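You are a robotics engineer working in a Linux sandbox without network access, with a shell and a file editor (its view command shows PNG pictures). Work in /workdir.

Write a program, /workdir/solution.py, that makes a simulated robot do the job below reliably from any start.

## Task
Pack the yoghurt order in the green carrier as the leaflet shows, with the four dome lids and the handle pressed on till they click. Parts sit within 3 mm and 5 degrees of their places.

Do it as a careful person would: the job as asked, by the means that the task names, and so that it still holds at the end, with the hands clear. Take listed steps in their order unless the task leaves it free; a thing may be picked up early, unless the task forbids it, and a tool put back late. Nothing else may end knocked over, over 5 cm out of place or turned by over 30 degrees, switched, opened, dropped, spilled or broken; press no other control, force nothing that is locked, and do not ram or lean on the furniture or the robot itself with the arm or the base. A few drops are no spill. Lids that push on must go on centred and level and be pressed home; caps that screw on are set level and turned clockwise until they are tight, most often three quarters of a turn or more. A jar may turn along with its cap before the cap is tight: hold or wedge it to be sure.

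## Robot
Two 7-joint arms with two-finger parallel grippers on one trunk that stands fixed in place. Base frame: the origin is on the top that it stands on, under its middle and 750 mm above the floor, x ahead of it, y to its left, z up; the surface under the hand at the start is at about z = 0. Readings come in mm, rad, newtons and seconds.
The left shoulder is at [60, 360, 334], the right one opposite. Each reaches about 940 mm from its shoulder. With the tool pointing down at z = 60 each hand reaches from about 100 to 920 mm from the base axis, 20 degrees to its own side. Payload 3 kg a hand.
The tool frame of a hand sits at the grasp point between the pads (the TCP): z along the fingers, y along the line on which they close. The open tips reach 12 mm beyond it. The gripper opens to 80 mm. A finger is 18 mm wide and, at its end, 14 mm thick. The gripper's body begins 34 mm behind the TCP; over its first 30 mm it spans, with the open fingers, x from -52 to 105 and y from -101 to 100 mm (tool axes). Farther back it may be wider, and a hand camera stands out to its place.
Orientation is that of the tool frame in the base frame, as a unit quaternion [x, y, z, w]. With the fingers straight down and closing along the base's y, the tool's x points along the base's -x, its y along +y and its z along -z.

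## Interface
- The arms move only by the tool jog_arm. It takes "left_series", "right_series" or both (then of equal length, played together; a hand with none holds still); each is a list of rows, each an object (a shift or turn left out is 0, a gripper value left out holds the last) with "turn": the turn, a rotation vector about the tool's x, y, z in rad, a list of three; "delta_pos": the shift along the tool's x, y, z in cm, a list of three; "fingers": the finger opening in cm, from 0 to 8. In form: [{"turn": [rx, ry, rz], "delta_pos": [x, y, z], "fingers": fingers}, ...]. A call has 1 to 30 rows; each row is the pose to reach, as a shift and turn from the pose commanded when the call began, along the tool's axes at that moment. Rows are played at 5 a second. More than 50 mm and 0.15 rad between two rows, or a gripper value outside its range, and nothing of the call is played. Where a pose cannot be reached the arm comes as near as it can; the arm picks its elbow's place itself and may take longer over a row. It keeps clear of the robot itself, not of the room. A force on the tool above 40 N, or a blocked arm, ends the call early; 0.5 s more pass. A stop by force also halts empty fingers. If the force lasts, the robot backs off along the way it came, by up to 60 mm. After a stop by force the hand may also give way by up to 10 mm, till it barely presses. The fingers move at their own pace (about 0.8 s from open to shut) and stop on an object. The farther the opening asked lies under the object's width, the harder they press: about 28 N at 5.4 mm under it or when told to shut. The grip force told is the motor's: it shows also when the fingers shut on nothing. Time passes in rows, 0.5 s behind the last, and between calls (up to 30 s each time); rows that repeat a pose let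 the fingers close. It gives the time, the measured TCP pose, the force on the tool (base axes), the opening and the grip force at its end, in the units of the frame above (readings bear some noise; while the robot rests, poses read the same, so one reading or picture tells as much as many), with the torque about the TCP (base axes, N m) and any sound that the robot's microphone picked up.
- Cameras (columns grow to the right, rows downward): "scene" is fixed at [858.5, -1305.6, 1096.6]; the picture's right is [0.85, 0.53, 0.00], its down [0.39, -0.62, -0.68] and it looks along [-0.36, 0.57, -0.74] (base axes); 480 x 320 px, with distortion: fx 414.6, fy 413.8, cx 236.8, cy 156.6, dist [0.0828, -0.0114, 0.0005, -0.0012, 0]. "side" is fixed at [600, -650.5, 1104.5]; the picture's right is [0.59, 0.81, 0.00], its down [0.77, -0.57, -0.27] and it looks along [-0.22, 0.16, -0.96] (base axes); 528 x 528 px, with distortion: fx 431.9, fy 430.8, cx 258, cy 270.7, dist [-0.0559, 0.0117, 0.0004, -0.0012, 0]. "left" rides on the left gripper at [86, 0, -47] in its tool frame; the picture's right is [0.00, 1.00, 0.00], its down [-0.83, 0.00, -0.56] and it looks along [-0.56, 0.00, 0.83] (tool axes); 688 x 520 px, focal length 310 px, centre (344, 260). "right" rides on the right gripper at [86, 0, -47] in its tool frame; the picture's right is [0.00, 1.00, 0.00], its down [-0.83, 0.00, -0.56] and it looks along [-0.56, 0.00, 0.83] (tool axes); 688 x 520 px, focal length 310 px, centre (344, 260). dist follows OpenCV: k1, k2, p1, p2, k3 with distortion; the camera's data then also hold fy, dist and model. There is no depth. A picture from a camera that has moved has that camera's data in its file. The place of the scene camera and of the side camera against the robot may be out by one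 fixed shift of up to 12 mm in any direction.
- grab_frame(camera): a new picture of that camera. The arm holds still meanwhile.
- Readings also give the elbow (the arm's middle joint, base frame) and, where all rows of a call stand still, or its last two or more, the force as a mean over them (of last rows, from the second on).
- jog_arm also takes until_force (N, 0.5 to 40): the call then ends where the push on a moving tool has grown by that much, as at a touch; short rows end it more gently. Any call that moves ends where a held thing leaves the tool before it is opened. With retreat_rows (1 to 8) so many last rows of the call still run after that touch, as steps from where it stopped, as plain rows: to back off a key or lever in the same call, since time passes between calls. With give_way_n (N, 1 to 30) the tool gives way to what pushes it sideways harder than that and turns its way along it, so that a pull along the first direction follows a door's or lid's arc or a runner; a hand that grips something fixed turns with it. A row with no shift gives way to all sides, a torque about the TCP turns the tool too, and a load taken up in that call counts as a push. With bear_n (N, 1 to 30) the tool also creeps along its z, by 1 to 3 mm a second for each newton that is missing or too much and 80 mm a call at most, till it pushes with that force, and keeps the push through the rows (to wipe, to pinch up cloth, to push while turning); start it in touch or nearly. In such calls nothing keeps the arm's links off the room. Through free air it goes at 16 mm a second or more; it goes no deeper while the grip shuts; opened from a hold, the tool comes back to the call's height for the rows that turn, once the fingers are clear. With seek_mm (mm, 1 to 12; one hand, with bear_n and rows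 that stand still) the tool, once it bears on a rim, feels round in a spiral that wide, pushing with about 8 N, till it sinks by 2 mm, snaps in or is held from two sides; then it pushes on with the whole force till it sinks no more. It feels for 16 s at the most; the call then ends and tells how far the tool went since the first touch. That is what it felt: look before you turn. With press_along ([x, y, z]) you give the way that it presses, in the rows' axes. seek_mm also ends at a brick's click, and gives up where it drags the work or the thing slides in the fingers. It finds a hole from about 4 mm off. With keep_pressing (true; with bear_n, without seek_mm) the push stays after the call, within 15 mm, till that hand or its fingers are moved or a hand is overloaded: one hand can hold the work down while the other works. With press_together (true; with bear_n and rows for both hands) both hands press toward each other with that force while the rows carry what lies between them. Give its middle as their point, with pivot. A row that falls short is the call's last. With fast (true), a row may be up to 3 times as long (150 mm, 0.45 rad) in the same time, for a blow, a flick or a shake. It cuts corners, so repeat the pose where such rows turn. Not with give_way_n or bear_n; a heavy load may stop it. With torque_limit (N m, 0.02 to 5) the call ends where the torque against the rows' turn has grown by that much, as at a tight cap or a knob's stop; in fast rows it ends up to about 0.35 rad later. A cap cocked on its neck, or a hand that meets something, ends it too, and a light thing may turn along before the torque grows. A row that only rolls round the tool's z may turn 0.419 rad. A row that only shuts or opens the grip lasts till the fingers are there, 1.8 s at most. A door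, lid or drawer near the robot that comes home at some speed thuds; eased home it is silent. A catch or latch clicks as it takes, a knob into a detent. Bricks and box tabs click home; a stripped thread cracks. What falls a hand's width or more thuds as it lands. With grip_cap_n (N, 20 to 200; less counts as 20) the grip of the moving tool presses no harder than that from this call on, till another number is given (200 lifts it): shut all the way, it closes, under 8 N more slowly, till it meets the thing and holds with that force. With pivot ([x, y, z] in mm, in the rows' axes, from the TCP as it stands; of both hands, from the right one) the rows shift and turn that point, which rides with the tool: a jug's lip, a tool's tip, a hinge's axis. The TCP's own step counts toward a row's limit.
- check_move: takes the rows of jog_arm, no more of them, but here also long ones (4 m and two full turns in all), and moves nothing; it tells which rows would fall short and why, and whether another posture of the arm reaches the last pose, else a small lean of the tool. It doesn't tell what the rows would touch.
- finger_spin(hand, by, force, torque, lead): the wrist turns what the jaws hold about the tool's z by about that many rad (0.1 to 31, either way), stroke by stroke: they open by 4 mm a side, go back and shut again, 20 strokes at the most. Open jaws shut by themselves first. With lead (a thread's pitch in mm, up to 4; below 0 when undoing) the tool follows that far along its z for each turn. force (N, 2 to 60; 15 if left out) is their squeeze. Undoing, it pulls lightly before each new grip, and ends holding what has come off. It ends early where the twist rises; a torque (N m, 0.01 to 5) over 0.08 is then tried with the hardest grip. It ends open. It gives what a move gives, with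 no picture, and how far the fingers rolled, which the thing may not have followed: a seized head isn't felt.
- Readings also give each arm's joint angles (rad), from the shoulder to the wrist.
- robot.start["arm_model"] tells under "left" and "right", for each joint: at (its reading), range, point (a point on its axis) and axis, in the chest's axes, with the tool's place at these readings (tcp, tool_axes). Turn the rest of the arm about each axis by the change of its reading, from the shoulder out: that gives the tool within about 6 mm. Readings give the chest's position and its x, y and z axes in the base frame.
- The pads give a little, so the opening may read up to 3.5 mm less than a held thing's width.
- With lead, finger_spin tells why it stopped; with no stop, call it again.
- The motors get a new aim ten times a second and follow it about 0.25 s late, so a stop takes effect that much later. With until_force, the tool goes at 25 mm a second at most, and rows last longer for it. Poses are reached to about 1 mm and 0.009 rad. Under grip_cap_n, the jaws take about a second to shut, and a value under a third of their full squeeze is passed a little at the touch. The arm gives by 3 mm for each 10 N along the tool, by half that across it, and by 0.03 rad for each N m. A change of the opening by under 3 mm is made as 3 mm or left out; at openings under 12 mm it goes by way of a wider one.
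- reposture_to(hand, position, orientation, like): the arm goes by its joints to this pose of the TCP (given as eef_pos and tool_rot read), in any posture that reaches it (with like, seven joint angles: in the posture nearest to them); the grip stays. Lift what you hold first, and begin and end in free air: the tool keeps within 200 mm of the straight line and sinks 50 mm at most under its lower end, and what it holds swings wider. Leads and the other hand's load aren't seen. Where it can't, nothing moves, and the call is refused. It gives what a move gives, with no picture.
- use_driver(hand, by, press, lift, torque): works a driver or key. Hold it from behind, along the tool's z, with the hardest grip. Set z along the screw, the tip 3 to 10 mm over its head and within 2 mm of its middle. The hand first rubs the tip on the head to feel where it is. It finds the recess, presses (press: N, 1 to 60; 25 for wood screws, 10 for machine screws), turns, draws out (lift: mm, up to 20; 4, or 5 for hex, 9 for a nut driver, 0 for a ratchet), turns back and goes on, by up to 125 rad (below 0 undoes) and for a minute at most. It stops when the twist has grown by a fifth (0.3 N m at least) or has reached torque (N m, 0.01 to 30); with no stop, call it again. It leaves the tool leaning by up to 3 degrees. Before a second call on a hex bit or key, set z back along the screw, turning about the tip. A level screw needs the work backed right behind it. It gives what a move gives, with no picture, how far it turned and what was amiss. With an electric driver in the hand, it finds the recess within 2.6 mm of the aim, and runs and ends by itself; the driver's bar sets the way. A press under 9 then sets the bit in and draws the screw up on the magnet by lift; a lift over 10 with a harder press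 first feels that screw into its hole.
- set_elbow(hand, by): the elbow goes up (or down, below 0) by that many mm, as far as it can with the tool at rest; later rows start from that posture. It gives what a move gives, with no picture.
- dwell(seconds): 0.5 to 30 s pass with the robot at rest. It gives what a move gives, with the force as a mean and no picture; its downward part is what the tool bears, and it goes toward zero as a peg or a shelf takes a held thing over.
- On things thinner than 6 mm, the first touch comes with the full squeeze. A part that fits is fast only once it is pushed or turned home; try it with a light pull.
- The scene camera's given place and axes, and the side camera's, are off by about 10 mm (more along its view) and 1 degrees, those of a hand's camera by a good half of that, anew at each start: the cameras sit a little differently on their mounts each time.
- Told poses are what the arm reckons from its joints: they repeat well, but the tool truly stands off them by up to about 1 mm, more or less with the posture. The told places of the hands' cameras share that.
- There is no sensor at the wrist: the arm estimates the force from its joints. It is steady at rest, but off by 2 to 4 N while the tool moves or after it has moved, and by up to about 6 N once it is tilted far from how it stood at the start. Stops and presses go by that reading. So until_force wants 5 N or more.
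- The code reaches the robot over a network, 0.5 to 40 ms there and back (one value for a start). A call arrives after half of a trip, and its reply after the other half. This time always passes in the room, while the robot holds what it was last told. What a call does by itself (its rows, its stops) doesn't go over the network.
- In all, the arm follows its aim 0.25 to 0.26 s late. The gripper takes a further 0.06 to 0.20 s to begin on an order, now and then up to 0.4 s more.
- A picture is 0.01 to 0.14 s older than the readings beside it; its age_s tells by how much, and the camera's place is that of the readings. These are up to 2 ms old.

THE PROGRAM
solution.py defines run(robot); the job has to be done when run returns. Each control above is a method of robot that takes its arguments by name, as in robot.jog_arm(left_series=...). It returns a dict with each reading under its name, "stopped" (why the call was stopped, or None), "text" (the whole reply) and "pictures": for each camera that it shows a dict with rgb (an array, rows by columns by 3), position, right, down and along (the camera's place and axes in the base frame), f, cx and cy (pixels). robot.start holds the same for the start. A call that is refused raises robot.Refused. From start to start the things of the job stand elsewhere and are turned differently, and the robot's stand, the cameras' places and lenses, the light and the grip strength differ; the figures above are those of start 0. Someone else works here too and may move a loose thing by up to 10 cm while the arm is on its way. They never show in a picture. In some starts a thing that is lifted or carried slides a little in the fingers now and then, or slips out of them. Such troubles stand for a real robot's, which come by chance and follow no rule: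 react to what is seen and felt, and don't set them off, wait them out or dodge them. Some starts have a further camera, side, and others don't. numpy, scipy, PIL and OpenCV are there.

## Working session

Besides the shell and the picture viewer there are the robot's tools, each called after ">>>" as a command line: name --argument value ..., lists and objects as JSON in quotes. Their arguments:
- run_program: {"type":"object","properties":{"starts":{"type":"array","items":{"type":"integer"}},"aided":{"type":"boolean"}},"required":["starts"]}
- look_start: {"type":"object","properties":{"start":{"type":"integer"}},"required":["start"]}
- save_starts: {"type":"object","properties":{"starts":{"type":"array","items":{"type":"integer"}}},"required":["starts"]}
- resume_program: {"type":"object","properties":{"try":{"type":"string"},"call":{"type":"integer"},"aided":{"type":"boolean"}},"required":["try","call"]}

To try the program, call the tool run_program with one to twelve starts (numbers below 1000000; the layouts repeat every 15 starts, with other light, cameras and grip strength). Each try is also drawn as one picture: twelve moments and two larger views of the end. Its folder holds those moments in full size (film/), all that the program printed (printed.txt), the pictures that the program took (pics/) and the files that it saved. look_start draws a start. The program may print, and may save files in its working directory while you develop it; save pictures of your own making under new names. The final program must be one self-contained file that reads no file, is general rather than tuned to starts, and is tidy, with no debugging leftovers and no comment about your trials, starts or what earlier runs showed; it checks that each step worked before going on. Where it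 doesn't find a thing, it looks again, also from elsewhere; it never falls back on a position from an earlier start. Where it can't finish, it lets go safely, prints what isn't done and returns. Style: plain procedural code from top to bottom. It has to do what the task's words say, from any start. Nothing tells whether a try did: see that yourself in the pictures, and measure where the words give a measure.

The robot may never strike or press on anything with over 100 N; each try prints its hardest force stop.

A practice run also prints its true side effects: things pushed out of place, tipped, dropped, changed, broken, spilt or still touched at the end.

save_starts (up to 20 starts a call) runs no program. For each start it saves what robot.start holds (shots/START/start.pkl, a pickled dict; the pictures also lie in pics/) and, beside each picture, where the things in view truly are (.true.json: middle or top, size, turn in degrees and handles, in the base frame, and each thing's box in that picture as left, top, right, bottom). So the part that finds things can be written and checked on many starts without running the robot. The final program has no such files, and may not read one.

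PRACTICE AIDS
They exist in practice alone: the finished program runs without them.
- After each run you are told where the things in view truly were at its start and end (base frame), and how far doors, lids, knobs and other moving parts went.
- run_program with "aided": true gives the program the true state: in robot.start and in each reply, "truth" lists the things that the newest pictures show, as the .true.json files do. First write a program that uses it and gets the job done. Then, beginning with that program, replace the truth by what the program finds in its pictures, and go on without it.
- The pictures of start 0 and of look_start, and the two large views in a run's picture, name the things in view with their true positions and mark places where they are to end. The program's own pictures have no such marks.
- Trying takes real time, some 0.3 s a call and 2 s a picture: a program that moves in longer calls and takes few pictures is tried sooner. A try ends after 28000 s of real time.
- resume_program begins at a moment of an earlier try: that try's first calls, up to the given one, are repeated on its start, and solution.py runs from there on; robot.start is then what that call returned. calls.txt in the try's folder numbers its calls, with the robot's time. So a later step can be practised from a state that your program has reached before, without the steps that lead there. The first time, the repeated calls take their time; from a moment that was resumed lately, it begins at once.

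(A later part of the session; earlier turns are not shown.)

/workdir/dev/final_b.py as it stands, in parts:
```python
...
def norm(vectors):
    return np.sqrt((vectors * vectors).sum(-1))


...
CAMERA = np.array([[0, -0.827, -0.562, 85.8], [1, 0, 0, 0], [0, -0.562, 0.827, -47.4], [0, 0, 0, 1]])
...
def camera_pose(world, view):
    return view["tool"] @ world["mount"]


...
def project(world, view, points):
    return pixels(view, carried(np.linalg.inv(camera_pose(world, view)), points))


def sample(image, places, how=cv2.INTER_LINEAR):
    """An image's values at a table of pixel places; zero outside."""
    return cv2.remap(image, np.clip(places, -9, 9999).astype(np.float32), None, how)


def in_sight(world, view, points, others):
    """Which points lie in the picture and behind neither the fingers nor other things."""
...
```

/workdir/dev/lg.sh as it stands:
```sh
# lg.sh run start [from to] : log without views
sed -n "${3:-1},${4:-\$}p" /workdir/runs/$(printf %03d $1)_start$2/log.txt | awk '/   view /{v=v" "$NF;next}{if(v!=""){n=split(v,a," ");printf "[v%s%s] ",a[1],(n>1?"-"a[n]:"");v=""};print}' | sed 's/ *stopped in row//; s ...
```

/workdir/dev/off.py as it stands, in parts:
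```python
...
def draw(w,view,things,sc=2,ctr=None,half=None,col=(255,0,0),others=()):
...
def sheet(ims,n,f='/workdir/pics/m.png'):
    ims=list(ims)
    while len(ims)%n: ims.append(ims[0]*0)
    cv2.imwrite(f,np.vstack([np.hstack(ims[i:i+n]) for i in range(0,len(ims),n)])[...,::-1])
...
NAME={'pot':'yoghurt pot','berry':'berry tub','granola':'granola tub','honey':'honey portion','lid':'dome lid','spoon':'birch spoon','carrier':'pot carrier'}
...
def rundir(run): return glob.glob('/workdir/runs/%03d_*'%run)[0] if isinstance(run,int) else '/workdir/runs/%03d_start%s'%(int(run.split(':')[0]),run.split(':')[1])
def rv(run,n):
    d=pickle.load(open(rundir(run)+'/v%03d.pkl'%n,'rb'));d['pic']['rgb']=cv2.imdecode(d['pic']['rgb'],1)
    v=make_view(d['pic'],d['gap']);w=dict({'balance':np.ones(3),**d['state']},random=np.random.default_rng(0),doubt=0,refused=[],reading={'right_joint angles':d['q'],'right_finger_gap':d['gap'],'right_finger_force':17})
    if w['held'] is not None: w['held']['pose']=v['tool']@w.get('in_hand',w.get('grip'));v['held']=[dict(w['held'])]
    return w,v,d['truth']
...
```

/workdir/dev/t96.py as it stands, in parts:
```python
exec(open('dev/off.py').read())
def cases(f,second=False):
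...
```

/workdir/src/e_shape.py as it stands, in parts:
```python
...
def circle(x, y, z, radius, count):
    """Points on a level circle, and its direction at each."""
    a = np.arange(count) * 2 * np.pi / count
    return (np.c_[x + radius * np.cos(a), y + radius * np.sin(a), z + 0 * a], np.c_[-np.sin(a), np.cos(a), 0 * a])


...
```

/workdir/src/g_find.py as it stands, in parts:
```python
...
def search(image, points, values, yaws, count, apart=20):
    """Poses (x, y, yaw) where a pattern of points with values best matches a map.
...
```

```bash
cd /workdir; export OMP_NUM_THREADS=1; for s in 236 237 238 239; do echo == $s; W=135 sh dev/lg.sh 41 $s | grep -E "DROP|stacked|cands (berry|granola|lid)|PLAN (berry|granola|lid)|gone|no plan|confirm|inserted|LOST|turn over|set aside" | sed -n '/DROP/,$p' | head -48; done
```

```text
== 236
[v52] 257.1 c144 DROP berry False
 257.1 c144 LOST 79.40 0.00 [324. -527.5 156.4] [-0.7, 0.0, 0.1]
[v56-57] 272.8 c156 stacked berry [317.3 -527.1 76.9] 6.40 0.41 
 272.8 c156 PLAN berry (45, 45) [506.6 -191.2 18.6] 0.87 cost 3.66 lean 30.00 w 50 drop 0 True
 299.1 c173 inserted 0.02 [-1.2, 0.5, 0.1] 49.60
 303.4 c176 confirm 0.51 109 [0.3 0.3 0. ] 0.00 True err [-0.8 0.2 0. ] tilt 0
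 303.4 c176 PLAN berry (-45, 45) [317.3 -527.1 76.9] 6.40 cost 3.23 lean 20.00 w 50 drop 0 False
 323.5 c190 PLAN berry (-45, 45) [318.1 -525. 72.6] 1.88 cost 4.36 lean 20.00 w 50 drop 0 False
 345.7 c204 PLAN berry (-45, 45) [318.1 -525. 71.4] 2.67 cost 4.61 lean 20.00 w 50 drop 0 False
 368.9 c218 PLAN berry (-45, 45) [318.5 -524.9 72.6] 3.20 cost 4.28 lean 20.00 w 50 drop 0 False
 393.6 c232 PLAN berry (-45, 45) [317.6 -526. 69.7] 8.44 cost 4.20 lean -20.00 w 50 drop 0 False
 415.8 c243 PLAN berry (-45, 45) [318.3 -525.1 69.4] 3.42 cost 5.38 lean 20.00 w 50 drop 0 False
 442.0 c258 PLAN berry (-45, 45) [318.8 -526.1 66.2] 1.02 cost 5.07 lean 20.00 w 50 drop 0 False
 468.4 c273 PLAN berry (-45, 45) [318.9 -526.3 65.9] 2.10 cost 4.67 lean 20.00 w 50 drop 0 False
 490.0 c287 PLAN berry (-45, 45) [318.7 -525.5 68.5] 1.10 cost 4.53 lean 20.00 w 50 drop 0 False
 516.6 c300 set aside [328.7 -716.6 10. ] 0.31
 527.4 c308 PLAN granola (45, -45) [414.7 -280.4 16.7] 2.10 cost 1.11 lean 10.00 w 50 drop 0 True
[v113] 548.1 c322 DROP granola True
 548.1 c322 LOST 79.70 0.20 [416.7 -443.9 131.2] [-0.3, 0.0, 0.6]
[v117-118] 562.5 c334 stacked granola [409.4 -437.8 72.9] 1.46 0.46 err [4.4 -15.8 -10.1] tilt 180
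 562.5 c334 PLAN granola (45, -45) [409.4 -437.8 72.9] 1.46 cost 3.24 lean 10.00 w 50 drop 0 True
 586.3 c349 inserted -0.06 [-0.3, -0.5, 0.8] 55.40
 591.0 c352 confirm 0.42 101 [0.3 0.9 0.1] 0.00 True err [-1.9 0.7 -5.5] tilt 163
 591.0 c352 PLAN berry (-45, -45) [324.2 -715.6 15.7] 11.40 cost 0.96 lean -0.00 w 50 drop 0 True
 607.8 c365 PLAN berry (-45, -45) [324.8 -710.3 20. ] 11.71 cost 1.27 lean -0.00 w 50 drop 0 True
 623.4 c376 PLAN berry (-45, -45) [324.3 -712.3 19.4] 11.26 cost 1.56 lean 10.00 w 50 drop 0 True
[v137] 642.8 c390 DROP berry True
 642.8 c390 LOST 80.00 0.00 [407.3 -526.8 116.7] [-0.4, -0.5, 1.1]
[v141-142] 657.3 c402 stacked berry [407.3 -525.6 76.8] 10.65 0.39 err [1.3 2.4 -4.2] tilt 168
 657.3 c402 PLAN berry (-45, -45) [407.3 -525.6 76.8] 10.65 cost 3.00 lean 10.00 w 50 drop 0 True
 680.2 c417 inserted 1.16 [-2.5, 1.1, 2.5] 54.40
 684.5 c420 confirm 0.37 90 [1.3 -0.1 0.2] 0.00 True err [0.2 1.9 -5.7] tilt 168
== 237
[v48] 239.2 c139 DROP berry False
 239.2 c139 LOST 79.40 0.00 [334.6 -554.2 155.5] [0.4, -0.5, -0.4]
[v52-53] 255.3 c151 cands berry [(0.54, 180, -577, 10, 0), (0.41, 179, -577, 7, 174)]
 255.3 c151 PLAN berry (45, 45) [562.8 -210.4 18.7] 1.20 cost 2.36 lean 30.00 w 50 drop 0 True
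 279.3 c166 inserted 0.35 [0.5, -0.9, 0.2] 49.70
 283.7 c169 confirm 0.45 101 [-0.7 0.1 0.3] 0.00 True err [-0.9 0.3 0.4] tilt 0
 283.7 c169 PLAN granola (-45, 45) [433.2 -293.1 18.4] 1.33 cost 1.12 lean 10.00 w 50 drop 0 True
[v63] 300.1 c183 DROP granola True
 300.1 c183 LOST 79.40 0.10 [332.6 -560.5 131. ] [0.6, 1.0, -0.4]
[v67-68] 315.6 c195 stacked granola [326.7 -554.9 73.6] 3.18 0.45 err [12.7 -7.9 -9.4] tilt 180
 315.6 c195 PLAN granola (-45, 45) [326.7 -554.9 73.6] 3.18 cost 3.29 lean 20.00 w 50 drop 0 True
 332.7 c206 PLAN granola (-45, 45) [326.7 -555. 71.8] 2.75 cost 4.23 lean 20.00 w 50 drop 0 True
 351.4 c219 PLAN granola (-45, 45) [326.1 -555.3 71. ] 3.68 cost 4.39 lean 20.00 w 50 drop 0 True
 369.8 c230 PLAN granola (-45, 45) [325.8 -555.6 70.1] 2.76 cost 4.12 lean 20.00 w 50 drop 0 True
 386.8 c241 PLAN granola (-45, 45) [325.9 -555.6 70.5] 3.71 cost 4.46 lean 20.00 w 50 drop 0 True
 412.3 c255 PLAN granola (-45, 45) [329.1 -553.9 67.5] 2.57 cost 4.19 lean 10.00 w 50 drop 0 True
 435.6 c270 PLAN granola (-45, 45) [328.5 -554.5 71.9] 6.17 cost 4.85 lean 20.00 w 50 drop 0 True
 458.1 c285 inserted 20.16 [1.7, -0.2, 1.6] 55.30
 461.2 c289 inserted 19.66 [1.4, -1.2, 1.7] 55.30
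 495.5 c314 inserted 0.19 [0.2, -1.2, -1.4] 55.30
 500.1 c317 confirm 0.47 97 [0.7 0.9 0.3] 0.00 True err [-2.3 1. -5.7] tilt 157
 500.1 c317 PLAN granola (45, -45) [550. -509.2 18.4] 1.41 cost 0.72 lean -0.00 w 50 drop 0 True
[v116] 517.3 c331 DROP granola True
 517.3 c331 LOST 79.80 0.10 [418.7 -462.1 114.3] [-0.3, 0.8, 0.0]
[v120-121] 532.3 c343 stacked granola [419.5 -463.3 76.4] 3.12 0.50 err [0.5 0.7 1.4] tilt 0
 532.3 c343 PLAN granola (45, -45) [419.5 -463.3 76.4] 3.12 cost 2.33 lean 10.00 w 50 drop 0 True
 554.9 c358 inserted 0.08 [1.2, -0.2, 0.2] 49.70
 559.3 c361 confirm 0.39 96 [0.8 0.3 0.1] 0.00 True err [-1.1 0.4 0.1] tilt 0
 559.3 c361 PLAN berry (-45, -45) [178.7 -576.8 7.4] 2.17 cost 6.35 lean 30.00 w 50 drop 0 True
[v131] 584.3 c377 DROP berry False
 584.3 c377 LOST 79.40 0.10 [324.8 -468.6 147.6] [1.4, -0.1, 0.6]
 621.8 c413 no plan berry
[v152-153] 646.6 c424 cands berry [(0.34, 284, -442, 19, 5)]
 646.6 c424 no plan berry
 656.6 c430 gone berry [284.3 -441.8 19. ] 0.05
 685.1 c458 no plan berry
== 238
[v52] 266.0 c148 DROP berry False
 266.0 c148 LOST 79.90 0.10 [360.2 -414. 144.9] [0.8, 0.4, -0.8]
[v56-57] 283.9 c160 stacked berry [360.5 -412.8 78.9] 12.51 0.50 err [-0.5 0.2 -0.1] tilt 13
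 283.9 c160 PLAN berry (45, 45) [360.5 -412.8 78.9] 12.51 cost 4.47 lean 40.00 w 50 drop 0 True
 310.4 c175 inserted 0.09 [3.4, -0.1, -1.5] 49.60
 314.7 c178 confirm 0.48 110 [0.5 1.6 0.2] 0.00 True err [-1. -0.3 0.2] tilt 0
 314.7 c178 PLAN granola (-45, 45) [391.8 -6.3 15.2] 12.84 cost 2.46 lean 30.00 w 50 drop 0 True
[v67] 336.8 c193 DROP granola True
 336.8 c193 LOST 79.60 0.00 [277.5 -499.2 143.1] [2.0, -1.1, -0.2]
[v71-72] 350.9 c205 stacked granola [275.2 -500.5 79. ] 10.63 0.50 err [-0.8 -0.5 0. ] tilt 11
 350.9 c205 PLAN granola (-45, 45) [275.2 -500.5 79. ] 10.63 cost 4.63 lean 40.00 w 50 drop 0 True
 372.4 c220 inserted 3.70 [1.8, -0.7, -0.7] 49.60
 376.3 c224 inserted 0.81 [2.4, 0.5, 1.9] 49.60
 380.6 c227 confirm 0.53 104 [-0.3 0.2 0.6] 0.00 True err [-0.9 -0.1 0.6] tilt 0
 380.6 c227 PLAN granola (45, -45) [366.5 -254.1 16.7] 1.95 cost 1.38 lean 20.00 w 50 drop 0 True
 405.1 c243 gone granola [367.1 -255.7 18.6] 0.02
[v85-86] 413.2 c247 cands granola [(0.57, 414, -191, 19, 1), (0.53, 414, -191, 15, 176), (0.37, 112, -160, 16, 10)]
 413.2 c247 PLAN granola (45, -45) [414. -191.2 19. ] 1.76 cost 2.75 lean 20.00 w 50 drop 0 True
 438.3 c262 inserted 0.35 [-1.2, 0.2, -1.0] 49.60
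 442.7 c265 confirm 0.48 92 [-0.6 0.1 0.4] 0.00 True err [-0.4 -0.1 0.5] tilt 0
 442.7 c265 PLAN berry (-45, -45) [506.4 -326.8 16.4] 2.53 cost 0.88 lean 10.00 w 50 drop 0 True
[v96] 464.8 c279 DROP berry False
 464.8 c279 LOST 79.60 0.20 [366.2 -414.9 143.3] [1.5, 0.5, -0.8]
 507.6 c315 no plan berry
 554.9 c350 no plan berry
== 239
[v51] 245.3 c148 DROP berry False
 245.3 c148 LOST 79.50 0.00 [382.7 -500. 154.5] [1.1, 0.4, -0.7]
[v55-56] 259.4 c160 stacked berry [380.1 -499.8 79. ] 20.28 0.49 err [0.1 0.2 -1. ] tilt 22
 259.4 c160 PLAN berry (45, 45) [464.6 -152. 18.3] 1.78 cost 2.41 lean 30.00 w 50 drop 0 True
 281.6 c175 inserted -0.02 [-2.9, 1.1, 0.0] 49.60
 286.0 c178 confirm 0.55 106 [0.6 0.3 0.3] 0.00 True err [-0.5 0.4 0.8] tilt 0
 286.0 c178 PLAN berry (-45, 45) [380.1 -499.8 79. ] 20.28 cost 2.28 lean 30.00 w 50 drop 0 False
 309.8 c191 set aside [472.4 -204.3 18.8] 0.21
 320.1 c199 PLAN granola (-45, 45) [334. -149.2 17. ] 0.51 cost 1.65 lean 10.00 w 50 drop 0 True
 337.5 c210 gone granola [334. -149.2 17. ] 0.03
[v74-75] 348.7 c214 cands granola [(0.62, 400, -166, 19, 1), (0.6, 400, -166, 15, 179)]
 348.7 c214 PLAN granola (-45, 45) [400. -166.3 18.5] 1.89 cost 2.00 lean 10.00 w 50 drop 0 True
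[v79] 375.8 c228 DROP granola True
 375.8 c228 LOST 79.60 0.00 [382.4 -506.5 133.4] [1.4, 0.5, 1.0]
[v83-84] 390.8 c240 stacked granola [377.7 -503. 78.4] 9.28 0.47 err [-1.3 -0. -0.6] tilt 22
 390.8 c240 PLAN granola (-45, 45) [377.7 -503. 78.4] 9.28 cost 2.31 lean 10.00 w 50 drop 0 True
 411.6 c255 inserted 2.91 [-2.1, -3.5, 1.7] 52.90
 415.9 c258 confirm 0.40 91 [1.2 0.2 -0.1] 0.00 True err [-2.2 3.8 -3.9] tilt 16
 415.9 c258 PLAN granola (45, -45) [337.3 -242.3 17.2] 1.62 cost 1.61 lean 20.00 w 50 drop 0 True
[v94] 433.3 c272 DROP granola True
 433.3 c272 LOST 79.60 0.20 [428.4 -384.1 117.6] [-2.1, -1.0, 0.6]
[v98-99] 447.4 c284 stacked granola [429.9 -384.2 75.8] 2.56 0.55 err [0.9 0.8 0.8] tilt 0
 447.4 c284 PLAN granola (45, -45) [429.9 -384.2 75.8] 2.56 cost 2.64 lean 10.00 w 50 drop 0 True
 469.5 c299 inserted 0.13 [-1.2, 0.7, 0.2] 49.50
 473.8 c302 confirm 0.49 98 [-0.1 0.5 -0. ] 0.00 True err [0.1 0.4 0.2] tilt 0
 473.8 c302 PLAN berry (-45, -45) [472.1 -202.6 16.2] 2.03 cost 0.52 lean -0.00 w 50 drop 0 True
[v109] 494.1 c316 DROP berry False
 494.1 c316 LOST 79.60 0.00 [340.2 -418.4 146. ] [0.9, -0.1, 0.8]
[v113-114] 507.9 c328 cands berry [(0.35, 332, -423, 96, 1)]
 507.9 c328 PLAN berry (-45, -45) [332.1 -423. 96.3] 1.71 cost 2.55 lean 30.00 w 50 drop 0 True
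 529.5 c343 inserted 0.12 [-0.1, 1.3, 0.5] 49.50
 533.8 c346 confirm 0.56 104 [-0.6 0.7 0.7] 0.00 True err [-0.8 -0.4 0.8] tilt 0
 533.8 c346 PLAN lid (45, 45) [435.2 -735.3 18.5] 0.95 cost 1.73 lean 20.00 w 58 drop 0 True
[v124] 556.1 c360 DROP lid True
 556.1 c360 LOST 80.00 0.00 [337.9 -420.3 136.7] [-1.5, -0.1, -0.3]
[v128-129] 570.8 c373 cands lid [(0.65, 269, -450, 21, 178), (0.54, 269, -450, 20, 17)]
 570.8 c373 PLAN lid (45, 45) [432.6 -638.8 20.3] 0.25 cost 2.16 lean 20.00 w 58 drop 0 True
 605.0 c389 inserted 3.52 [-2.5, 0.1, 0.2] 58.40
 613.2 c393 PLAN lid (-45, 45) [467.6 -835.9 19.9] 0.69 cost 0.86 lean 10.00 w 58 drop 0 True
 636.1 c408 inserted 7.85 [-1.4, 0.3, 2.9] 58.60
 645.9 c412 PLAN lid (45, -45) [339.6 -855.1 18.4] 0.42 cost 0.75 lean -0.00 w 58 drop 0 True
[v143] 667.5 c426 DROP lid False
 667.5 c426 LOST 79.80 0.00 [377.2 -497.5 153.1] [1.6, -0.6, 0.6]
 707.2 c462 PLAN lid (45, -45) [269.4 -450. 21.2] 178.00 cost 17.22 lean 180.00 w 62 drop None False
 735.8 c473 turn over 12
 766.5 c479 LOST 52.80 20.40 [269.1 -448.9 32.6] [0.1, -1.3, 0.3]
[v167-168] 790.6 c496 cands lid [(0.64, 271, -448, 21, 178), (0.51, 271, -448, 21, 14), (0.33, 415, -451, 61, 15)]
 790.6 c496 PLAN lid (45, -45) [270.8 -448.1 20.7] 178.88 cost 13.11 lean 170.00 w 62 drop None False
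```

```bash
cd /workdir; python3 - <<'E'
import glob,re,numpy as np
for d in sorted(glob.glob('runs/0*')):
    try: L=open(d+'/log.txt').read().split('\n')
    except: continue
    harness=any('DROP' in l or 'GIVE UP' in l for l in L)
    c=[np.array(m[1].split(),float) for l in L for m in [re.search(r'calibrated [\d.]+ \[(.*?)\]',l)] if m]
    if not c: continue
    tg=None;n=0
    for i,l in enumerate(L):
        m=re.search(r'PLAN (\w+) .*?\[(.*?)\]',l)
        if m: kind,at=m[1],np.array(m[2].split(),float);drop=False;steps=[]
        if 'DROP' in l: drop=True
        if ' gripped' in l: tg=float(l.split()[0]);n+=1;steps=[]
        elif tg and len(l.split())>2 and l.split()[2] in('lifted','bring','below','inserted','held'): steps.append(l.split()[2][:3])
        m=re.search(r'LOST ([\d.]+) ([\d.]+) \[(.*?)\]',l)
        if m and float(m[2])<1.5 and not drop and float(m[1])<70 and tg:
            p=np.array(m[3].split(),float);print(d[5:],kind,'#%d'%n,'dt %.1f'%(float(l.split()[0])-tg),'from pick %.0f, from carrier %.0f, z %.0f'%(norm:=np.linalg.norm(p[:2]-at[:2]),np.linalg.norm(p[:2]-c[0][:2]),p[2]),'gap',m[1],' '.join(steps))
E
```

```text
009_start0 lid #10 dt 1.7 from pick 1, from carrier 479, z 92 gap 56.10 lif
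009_start5 honey #15 dt 1.3 from pick 2, from carrier 264, z 87 gap 16.20 lif
011_start12 honey #14 dt 1.4 from pick 0, from carrier 401, z 101 gap 16.90 lif
011_start2 berry #9 dt 1.7 from pick 0, from carrier 332, z 91 gap 45.10 lif
012_start22 granola #6 dt 1.5 from pick 0, from carrier 337, z 82 gap 35.10 lif
012_start8 lid #9 dt 3.6 from pick 117, from carrier 92, z 178 gap 32.70 lif hel bri
014_start35 honey #13 dt 1.6 from pick 1, from carrier 380, z 109 gap 22.30 lif
014_start38 pot #2 dt 3.7 from pick 108, from carrier 156, z 136 gap 42.50 lif hel bri
014_start40 lid #11 dt 3.9 from pick 26, from carrier 189, z 107 gap 35.10 lif hel bri
014_start42 berry #5 dt 4.6 from pick 97, from carrier 154, z 141 gap 38.90 lif hel bri
014_start42 honey #15 dt 1.4 from pick 12, from carrier 518, z 65 gap 19.30 lif
023_start109 pot #4 dt 7.4 from pick 260, from carrier 259, z 100 gap 38.40 lif hel bri
024_start141 lid #14 dt 4.2 from pick 189, from carrier 347, z 145 gap 34.10 lif hel bri
031_start200 pot #1 dt 1.2 from pick 0, from carrier 164, z 100 gap 47.80 lif
031_start201 lid #9 dt 1.3 from pick 0, from carrier 302, z 82 gap 34.60 lif
031_start203 pot #2 dt 1.8 from pick 1, from carrier 433, z 119 gap 49.40 lif
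031_start207 pot #2 dt 1.6 from pick 2, from carrier 191, z 118 gap 40.40 lif
031_start207 pot #5 dt 1.5 from pick 1, from carrier 248, z 104 gap 37.60 lif
031_start210 honey #14 dt 2.1 from pick 2, from carrier 346, z 108 gap 27.20 lif
033_start221 pot #6 dt 1.1 from pick 16, from carrier 248, z 69 gap 46.80 lif
033_start221 pot #7 dt 3.6 from pick 223, from carrier 202, z 99 gap 37.20 lif hel bri
034_start217 pot #4 dt 1.6 from pick 1, from carrier 344, z 118 gap 49.90 lif
039_start9227 pot #4 dt 4.0 from pick 153, from carrier 307, z 97 gap 32.20 lif hel bri
041_start239 pot #4 dt 1.8 from pick 1, from carrier 254, z 119 gap 41.20 lif
```

```bash
cd /workdir; export OMP_NUM_THREADS=1; grep -hE "cands (berry|granola)" runs/0[1-4]*/log.txt | grep -E ", 1[5-8][0-9]\)" | sed 's/.*cands//' | cut -c1-120 | head -40; cat > /tmp/a.py <<'E'
exec(open('dev/off.py').read())
ims=[]
for r,ns,kind,at in(('41:236',(116,117,118),'granola',(405,-422,83)),('41:236',(55,56,57),'berry',(293,-535,83)),('41:237',(133,134,135),'berry',(327,-469,97)),('41:238',(98,99,100),'berry',(363,-413,97))):
    for n in ns:
        w,v,T=rv(r,n);a=min([a for a in T if a['name']==NAME[kind]],key=lambda a:norm(np.array(at)-a['centre']))
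        im=draw(w,v,[],3,a['centre'],62);cv2.putText(im,'%s %d %s t%d'%(r,n,a['centre'],a['tilt']),(5,15),0,.45,(255,255,0),1);ims.append(im)
sheet(ims,3)
E
python3 /tmp/a.py
```

```text
 granola [((0.54), 419, -126, 25, 16), ((0.54), 419, -126, 25, 16), ((0.54), 419, -126, 26, 16), ((0.5), 418, -126, 22, 
 berry [((0.39), 496, -280, 18, 1), ((0.39), 496, -280, 17, 0), ((0.36), 496, -280, 12, 175)]
 granola [((0.57), 476, -87, 19, 2), ((0.57), 476, -87, 19, 1), ((0.57), 476, -87, 20, 1), ((0.47), 476, -86, 13, 171)]
 granola [((0.58), 423, -321, 17, 0), ((0.58), 423, -321, 17, 0), ((0.58), 423, -321, 18, 1), ((0.57), 422, -321, 11, 17
 granola [((0.5), 424, -246, 18, 1), ((0.5), 424, -246, 18, 1), ((0.44), 423, -246, 12, 172), ((0.35), 424, -248, 25, 5)
 granola [(0.51, 518, -97, 18, 0), (0.45, 518, -97, 15, 177)]
 berry [(0.42, 488, -400, 20, 0), (0.36, 487, -401, 17, 177)]
 granola [(0.58, 532, -252, 19, 2), (0.56, 532, -252, 15, 177)]
 berry [(0.51, 499, -103, 18, 0), (0.45, 499, -103, 16, 177)]
 berry [(0.5, 368, -322, 18, 1), (0.41, 368, -322, 15, 179)]
 berry [(0.54, 503, -235, 18, 1), (0.5, 503, -235, 12, 172)]
 granola [(0.6, 343, -196, 19, 1), (0.52, 343, -196, 14, 179)]
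 granola [(0.64, 324, 10, 16, 10), (0.55, 324, 10, 12, 169)]
 berry [(0.6, 525, -123, 17, 11), (0.55, 525, -123, 13, 167)]
 granola [(0.52, 483, -518, 19, 1), (0.47, 483, -518, 12, 174)]
 berry [(0.54, 180, -577, 10, 0), (0.41, 179, -577, 7, 174)]
 granola [(0.57, 414, -191, 19, 1), (0.53, 414, -191, 15, 176), (0.37, 112, -160, 16, 10)]
 granola [(0.62, 400, -166, 19, 1), (0.6, 400, -166, 15, 179)]
```

View /workdir/pics/m.png

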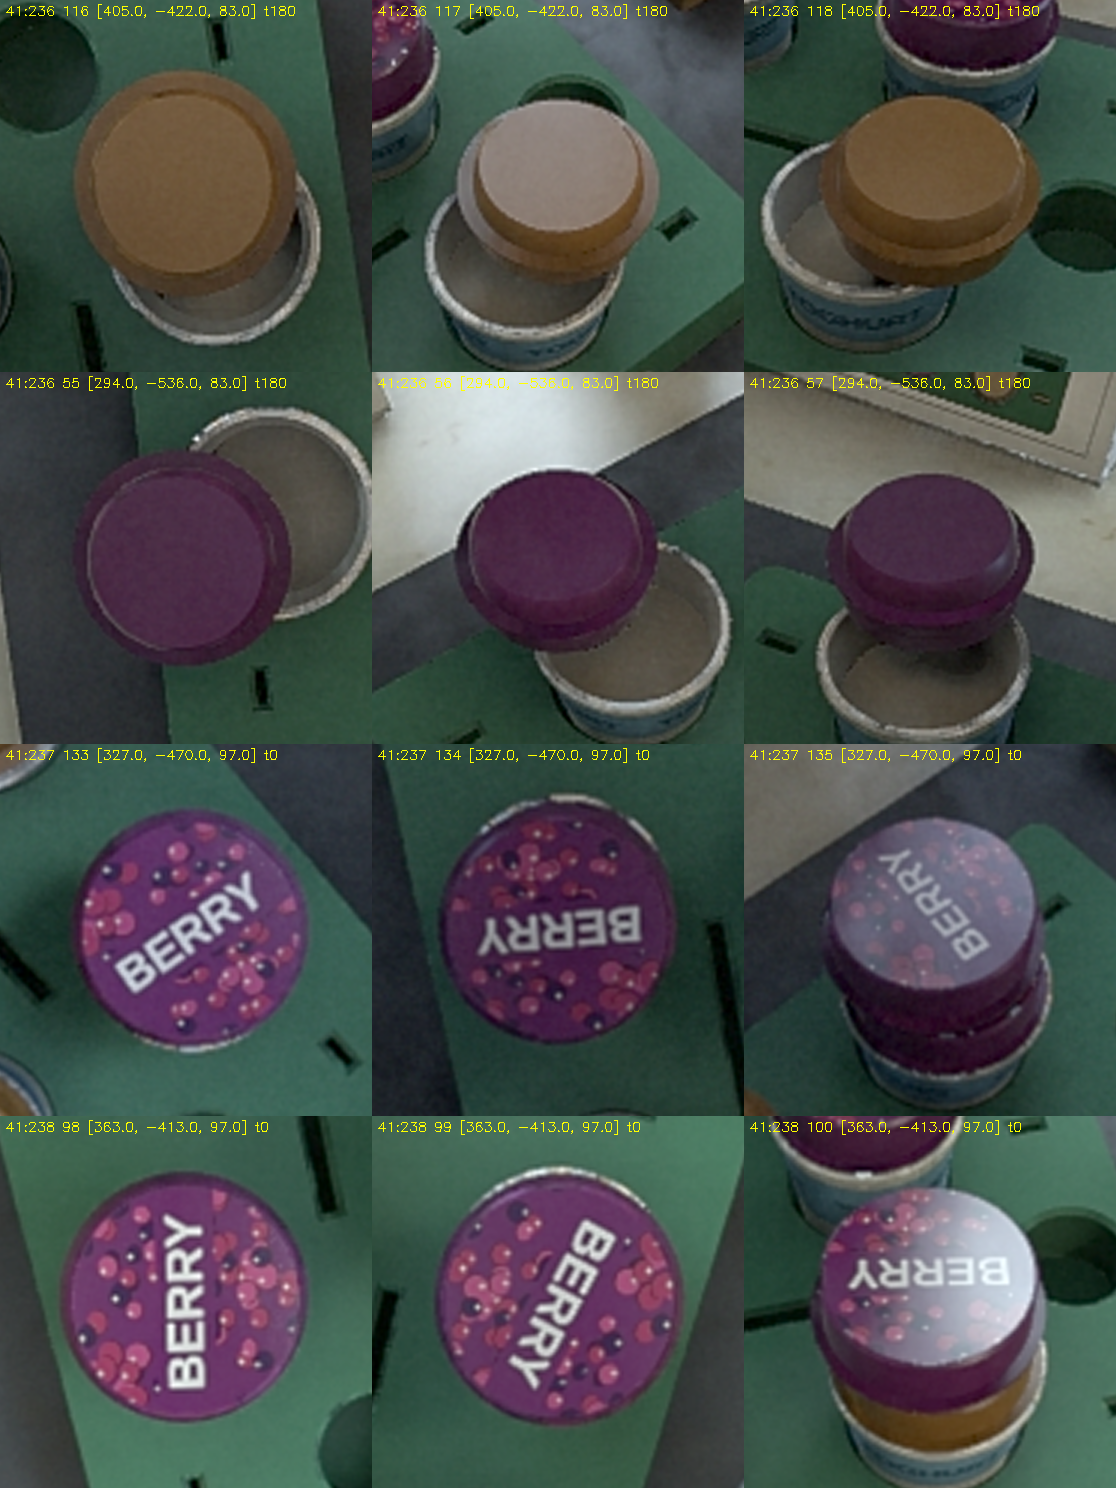

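```bash
cd /workdir; export OMP_NUM_THREADS=1; W=170 sh dev/lg.sh 41 239 | grep -E "DROP|stacked|cands (berry|granola|lid)|PLAN (berry|granola|lid)|gone|no plan|confirm|inserted|LOST|turn over|set aside|left grip|other way" | sed -n '/DROP lid False/,$p' | head -48; cat > /tmp/a.py <<'E'
exec(open('dev/off.py').read())
ims=[]
for n in (144,145,146,147,148,149):
    w,v,T=rv('41:239',n)
    ims.append(draw(w,v,[],2,(402,-442,60),130))
sheet(ims,3)
E
python3 /tmp/a.py
```

```text
[v143] 667.5 c426 DROP lid False
 667.5 c426 LOST 79.80 0.00 [377.2 -497.5 153.1] [1.6, -0.6, 0.6]
 707.2 c462 PLAN lid (45, -45) [269.4 -450. 21.2] 178.00 cost 17.22 lean 180.00 w 62 drop None False
 735.8 c473 turn over 12
 766.5 c479 LOST 52.80 20.40 [269.1 -448.9 32.6] [0.1, -1.3, 0.3]
[v167-168] 790.6 c496 cands lid [(0.64, 271, -448, 21, 178), (0.51, 271, -448, 21, 14), (0.33, 415, -451, 61, 15)]
 790.6 c496 PLAN lid (45, -45) [270.8 -448.1 20.7] 178.88 cost 13.11 lean 170.00 w 62 drop None False
 818.0 c507 turn over 12
 840.9 c516 LOST 53.60 18.90 [270.4 -446.7 34.1] [0.7, -0.5, 0.6]
[v175-176] 868.5 c533 cands lid [(0.65, 272, -446, 22, 178), (0.5, 272, -445, 20, 11)]
 868.5 c533 no plan lid
 882.7 c539 PLAN lid (45, -45) [273.2 -446. 23. ] 177.73 cost 17.85 lean 170.00 w 62 drop None False
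 899.8 c550 turn over 12
 922.6 c560 LOST 53.70 19.10 [272.1 -444.1 33.2] [0.4, -0.7, 1.1]
[v186-187] 949.0 c578 cands lid [(0.66, 273, -444, 21, 178), (0.49, 274, -443, 18, 12), (0.36, 274, -447, 50, 11)]
 949.0 c578 PLAN lid (45, -45) [273.4 -444. 21.4] 178.34 cost 17.69 lean 170.00 w 62 drop None False
 972.3 c589 turn over 12
1003.9 c595 LOST 53.50 17.80 [273.1 -443. 33.6] [-1.7, 0.8, 1.6]
[v194-195] 1033.2 c613 cands lid [(0.63, 274, -443, 21, 178), (0.5, 273, -443, 18, 12), (0.39, 275, -445, 50, 9)]
1033.2 c613 PLAN lid (45, -45) [414. -451.7 62.3] 16.54 cost 10.31 lean -20.00 w 58 drop 0 True
1059.9 c625 PLAN lid (45, -45) [412.6 -452.1 61.7] 15.03 cost 8.73 lean 20.00 w 58 drop 0 True
1080.3 c640 inserted 24.18 [0.2, -0.5, 0.2] 53.70
1083.2 c644 inserted 23.68 [-0.1, 0.5, 2.1] 53.70
1101.3 c658 inserted 24.26 [-1.1, -0.7, 0.7] 53.70
1104.6 c662 inserted 20.46 [-2.0, 1.1, 0.0] 53.70
1123.1 c676 inserted 19.88 [-3.3, -0.2, 1.3] 53.70
1126.3 c680 inserted 20.31 [-0.1, -1.1, 1.3] 53.70
1144.7 c692 set aside [408.4 -716. 22.8] 0.26
1155.7 c700 PLAN lid (45, -45) [408. -714. 20.7] 13.41 cost 1.12 lean -0.00 w 58 drop 0 True
1159.5 c703 other way up 0.61 179.42
1167.1 c709 PLAN lid (-45, -45) [407.8 -714.3 22.5] 178.19 cost 0.27 lean 180.00 w 62 drop None False
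1180.4 c718 turn over 12
1195.1 c725 left grip 59.80 53.50
1235.9 c744 PLAN lid (-45, -45) [456.7 -171.3 18.8] 1.84 cost 0.88 lean -0.00 w 58 drop 0 True
1257.0 c759 inserted 3.30 [-0.2, -0.8, 0.2] 58.90
```

View /workdir/pics/m.png

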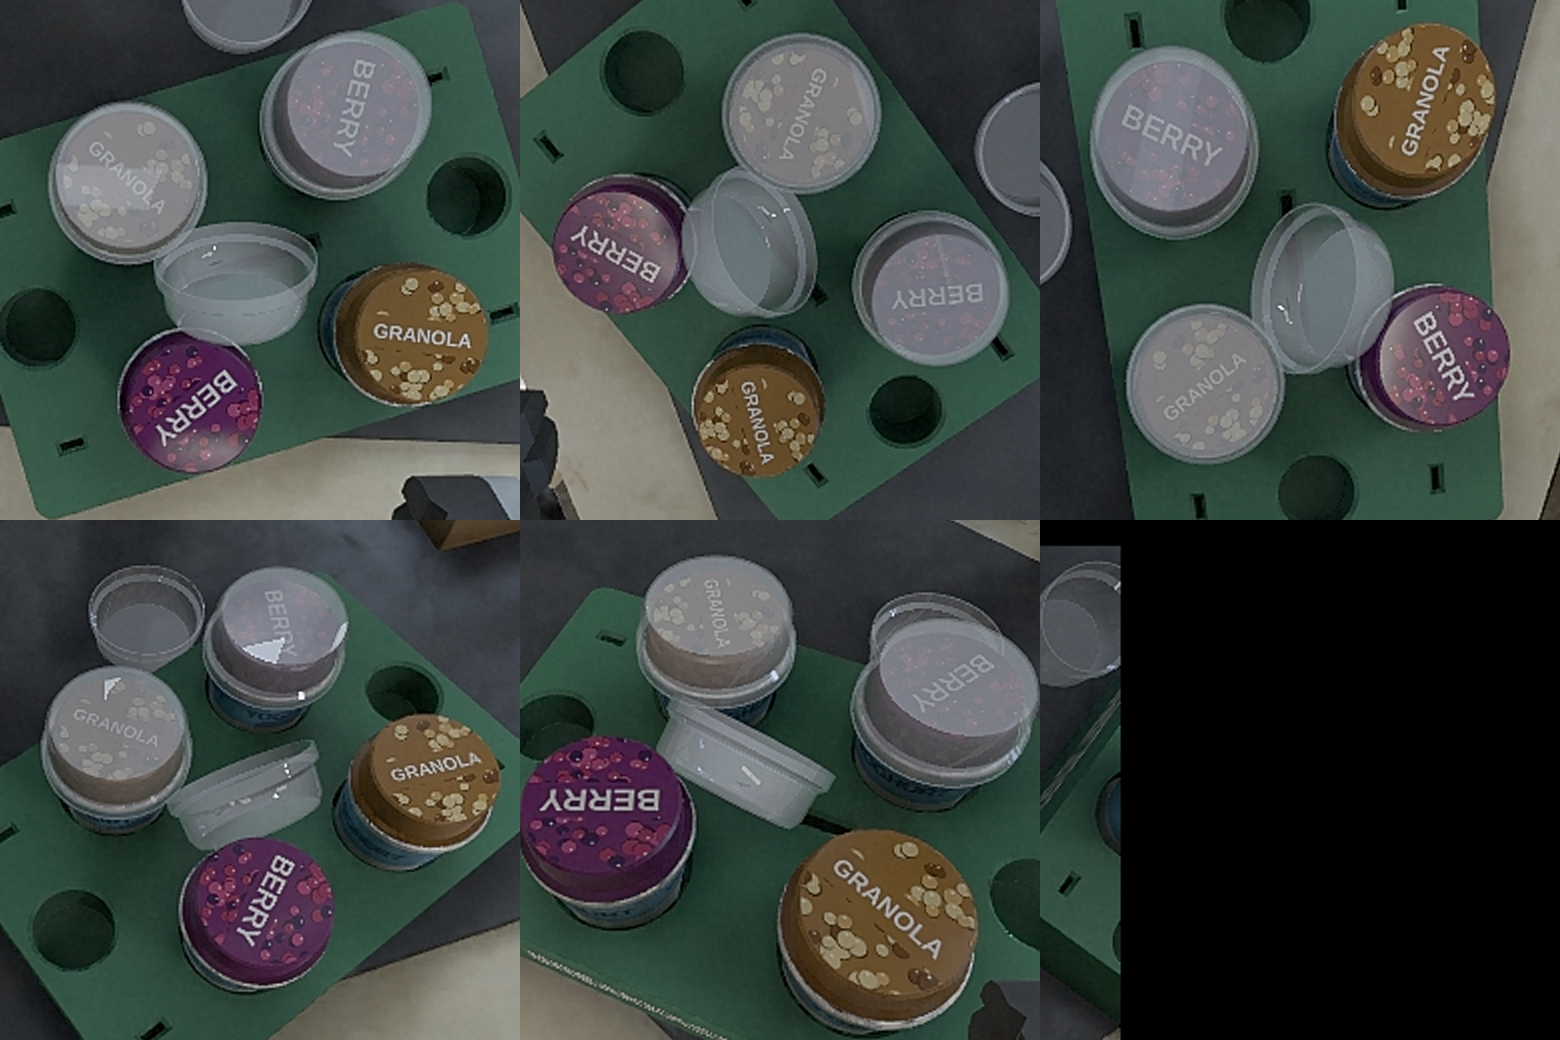

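```bash
cd /workdir; W=260 sh dev/lg.sh 41 239 | sed -n '/707.2 c462 PLAN/,/868.5 c533/p' | grep -vE "carrier|rack|in hand" | head -60
```

```text
 707.2 c462 PLAN lid (45, -45) [269.4 -450. 21.2] 178.00 cost 17.22 lean 180.00 w 62 drop None False
[v161] 728.0 c467 see 0.59 156 [-1.7 -0.3 0. ] 179.97 
[v162] 729.8 c469 see 0.57 156 [0.2 0.2 -0.2] 179.96 
 734.1 c471 gripped 53.00 20.70
 735.8 c472 lifted 52.80 20.30
[v163] 735.8 c473 held 0.20 0.40 127 [-2.2 0.5 2.5] [0.1 -0.3 0. ] 52.80 20.30 
 735.8 c473 turn over 12
 735.8 c473 NO WAY [0.7 0.2 -1.3 2.8 -2.5 -0.4 1.5] [2. -1.1 -1.6 2.4 1. 0.6 0.8]
 754.8 c474 left [0.3 0.2 0.2] [0. 0. 0.] [0. -0.3 -0. 2.4 -0. 1.1 0. ]
 755.5 c475 left [0.3 0.2 0.5] [0. -0. 0.] [0. -0.3 -0. 2.3 -0. 1.1 0. ]
 756.2 c476 bring None
 756.2 c476 bring None
 756.2 c476 bring None
 766.5 c479 ! 15 FORCE None [-1.1 -0.5 -20.8] 
 766.5 c479 LOST 52.80 20.40 [269.1 -448.9 32.6] [0.1, -1.3, 0.3]
[v167-168] 790.6 c496 cands lid [(0.64, 271, -448, 21, 178), (0.51, 271, -448, 21, 14), (0.33, 415, -451, 61, 15)]
 790.6 c496 PLAN lid (45, -45) [270.8 -448.1 20.7] 178.88 cost 13.11 lean 170.00 w 62 drop None False
[v169] 810.6 c501 see 0.57 156 [-1.5 -0.3 0.2] 179.77 
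[v170] 812.5 c503 see 0.57 156 [0. -0.5 0.2] 179.41 
 816.4 c505 gripped 54.60 19.30
 818.0 c506 lifted 53.60 19.90
[v171] 818.0 c507 held 0.22 0.37 124 [-1. 0.1 1.6] [0.1 0.3 0. ] 53.60 19.90 
 818.0 c507 turn over 12
 824.6 c508 REFUSED it found no way there; nothing moved [-1.3 -0.2 0.4 2.8 -2.6 -0.4 1.6] [-1.1 0.2 0.8 2.6 -1.2 0.1 1.3]
 825.9 c509 REFUSED it found no way there; nothing moved [-1.4 -0.3 0.6 2.7 -2.2 -0.5 1.7] [-1.7 0.5 1.6 2.6 -0.7 0.2 1.3]
 825.9 c509 REFUSED it found no way there; nothing moved [-1.4 -0.3 0.6 2.7 -2.2 -0.5 1.7] [-1.5 0.4 1.4 2.6 -0.7 0. 1.4]
 826.7 c510 left [0.3 0.2 -0.4] [0. 0. -0.1] [0. -0.3 -0. 2.4 -0. 1.1 0. ]
 827.4 c511 left [-0.1 0.5 -0.1] [0. -0. 0.] [0. -0.4 -0. 2.4 -0. 1.1 0. ]
 828.1 c512 bring None
 828.1 c512 bring None
 828.1 c512 bring None
 840.9 c516 ! 16 FORCE None [-4.5 0.1 -21. ] 
 840.9 c516 LOST 53.60 18.90 [270.4 -446.7 34.1] [0.7, -0.5, 0.6]
[v175-176] 868.5 c533 cands lid [(0.65, 272, -446, 22, 178), (0.5, 272, -445, 20, 11)]
```

```bash
cd /workdir; export OMP_NUM_THREADS=1; cat > dev/t99.py <<'E'
exec(open('dev/off.py').read())
def energy(w,v,c):
    P=np.vstack([circle(c[0],c[1],c[2]+10.8,r,2*r)[0] for r in(4,8,12,16)])
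    if not in_sight(w,dict(v,held=[]),P,[]).all(): return None
    t=sample(v['tensor'],project(w,v,P)[None])[0];return t[:,0]+t[:,2]
out={}
for run in ['41:236','41:237']+['%d:%s'%(int(d[5:8]),d.split('start')[1]) for d in sorted(glob.glob('runs/031_*')+glob.glob('runs/023_*'))]:
    F=sorted(glob.glob(rundir(run)+'/v*.pkl'))
    for n in (range(50,len(F)) if run[:2]=='41' else range(0,45,2)):
        w,v,T=rv(run,n)
        if 'mount' not in w: w['mount']=CAMERA
        for a in T or []:
            if 'tub' in a['name'] and (a['tilt']>160 or a['tilt']<15 and run[:2]!='41' and a['centre'][2]<25):
                if w['held'] is not None: continue
                e=energy(w,v,a['centre']);eye=camera_pose(w,v)[:3,3]-a['centre']
                if e is not None and norm(eye)<480: out.setdefault((a['name'],a['tilt']>160,n>=18),[]).append((np.median(e),np.percentile(e,75),(e>12).mean(),(e>25).mean(),norm(eye),np.degrees(np.arccos(eye[2]/norm(eye)))))
for k,a in sorted(out.items()): print(k,len(a));print(np.percentile(a,[0,2,10,50,90,100],axis=0))
E
time python3 dev/t99.py
```

```text
('berry tub', False, False) 153
[[ 13.82  40.51   0.5    0.39 303.51   2.74]
 [ 21.08  66.05   0.58   0.46 331.57   5.11]
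 [ 43.15 113.42   0.77   0.61 357.13  11.06]
 [100.08 262.97   0.89   0.8  393.06  28.57]
 [183.31 492.05   0.96   0.9  455.29  42.1 ]
 [326.65 967.2    1.     0.95 479.95  50.56]]
('berry tub', False, True) 72
[[   0.05    7.52    0.1     0.05  129.      1.6 ]
 [  11.96   53.01    0.48    0.37  187.22    1.85]
 [  57.01  151.72    0.72    0.64  260.1     4.65]
 [ 151.26  377.85    0.89    0.81  311.8    36.22]
 [ 250.07  744.49    0.96    0.9   404.91   51.51]
 [ 480.42 1498.32    0.99    0.95  477.4    58.35]]
('berry tub', True, True) 68
[[  0.49   0.86   0.     0.   122.25   1.49]
 [  0.55   0.87   0.     0.   123.2    1.69]
 [  0.61   0.97   0.     0.   138.27   3.73]
 [  0.75   1.14   0.     0.   245.37  12.89]
 [  1.2    1.79   0.     0.   307.55  42.03]
 [  1.65   2.56   0.1    0.05 430.83  54.33]]
('granola tub', False, False) 171
[[  1.93  32.75   0.39   0.31 292.79   0.53]
 [ 12.61  55.42   0.5    0.4  316.52   4.44]
 [ 31.69 104.12   0.62   0.56 356.04   8.88]
 [ 82.83 210.03   0.76   0.71 395.52  29.37]
 [195.66 441.16   0.86   0.81 453.47  42.3 ]
 [343.64 713.71   0.93   0.91 479.09  51.35]]
('granola tub', False, True) 67
[[  4.47  11.35   0.25   0.07 221.15   1.08]
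 [ 10.73  28.64   0.46   0.28 235.5    1.84]
 [ 28.23  64.93   0.58   0.51 257.08   2.67]
 [ 62.72 210.39   0.71   0.62 299.43  37.39]
 [138.49 448.23   0.8    0.76 397.76  46.53]
 [243.88 933.01   0.85   0.79 435.28  52.25]]
('granola tub', True, True) 42
[[  0.36   0.64   0.     0.    96.6    1.41]
 [  0.4    0.68   0.     0.   114.18   1.96]
 [  0.46   0.74   0.     0.   127.89   3.62]
 [  0.65   1.08   0.     0.   234.76  20.34]
 [  0.91   1.42   0.     0.   265.69  37.69]
 [  1.11   1.54   0.09   0.07 361.22  47.35]]
real	0m30.698s
user	0m29.251s
sys	0m0.774s
```

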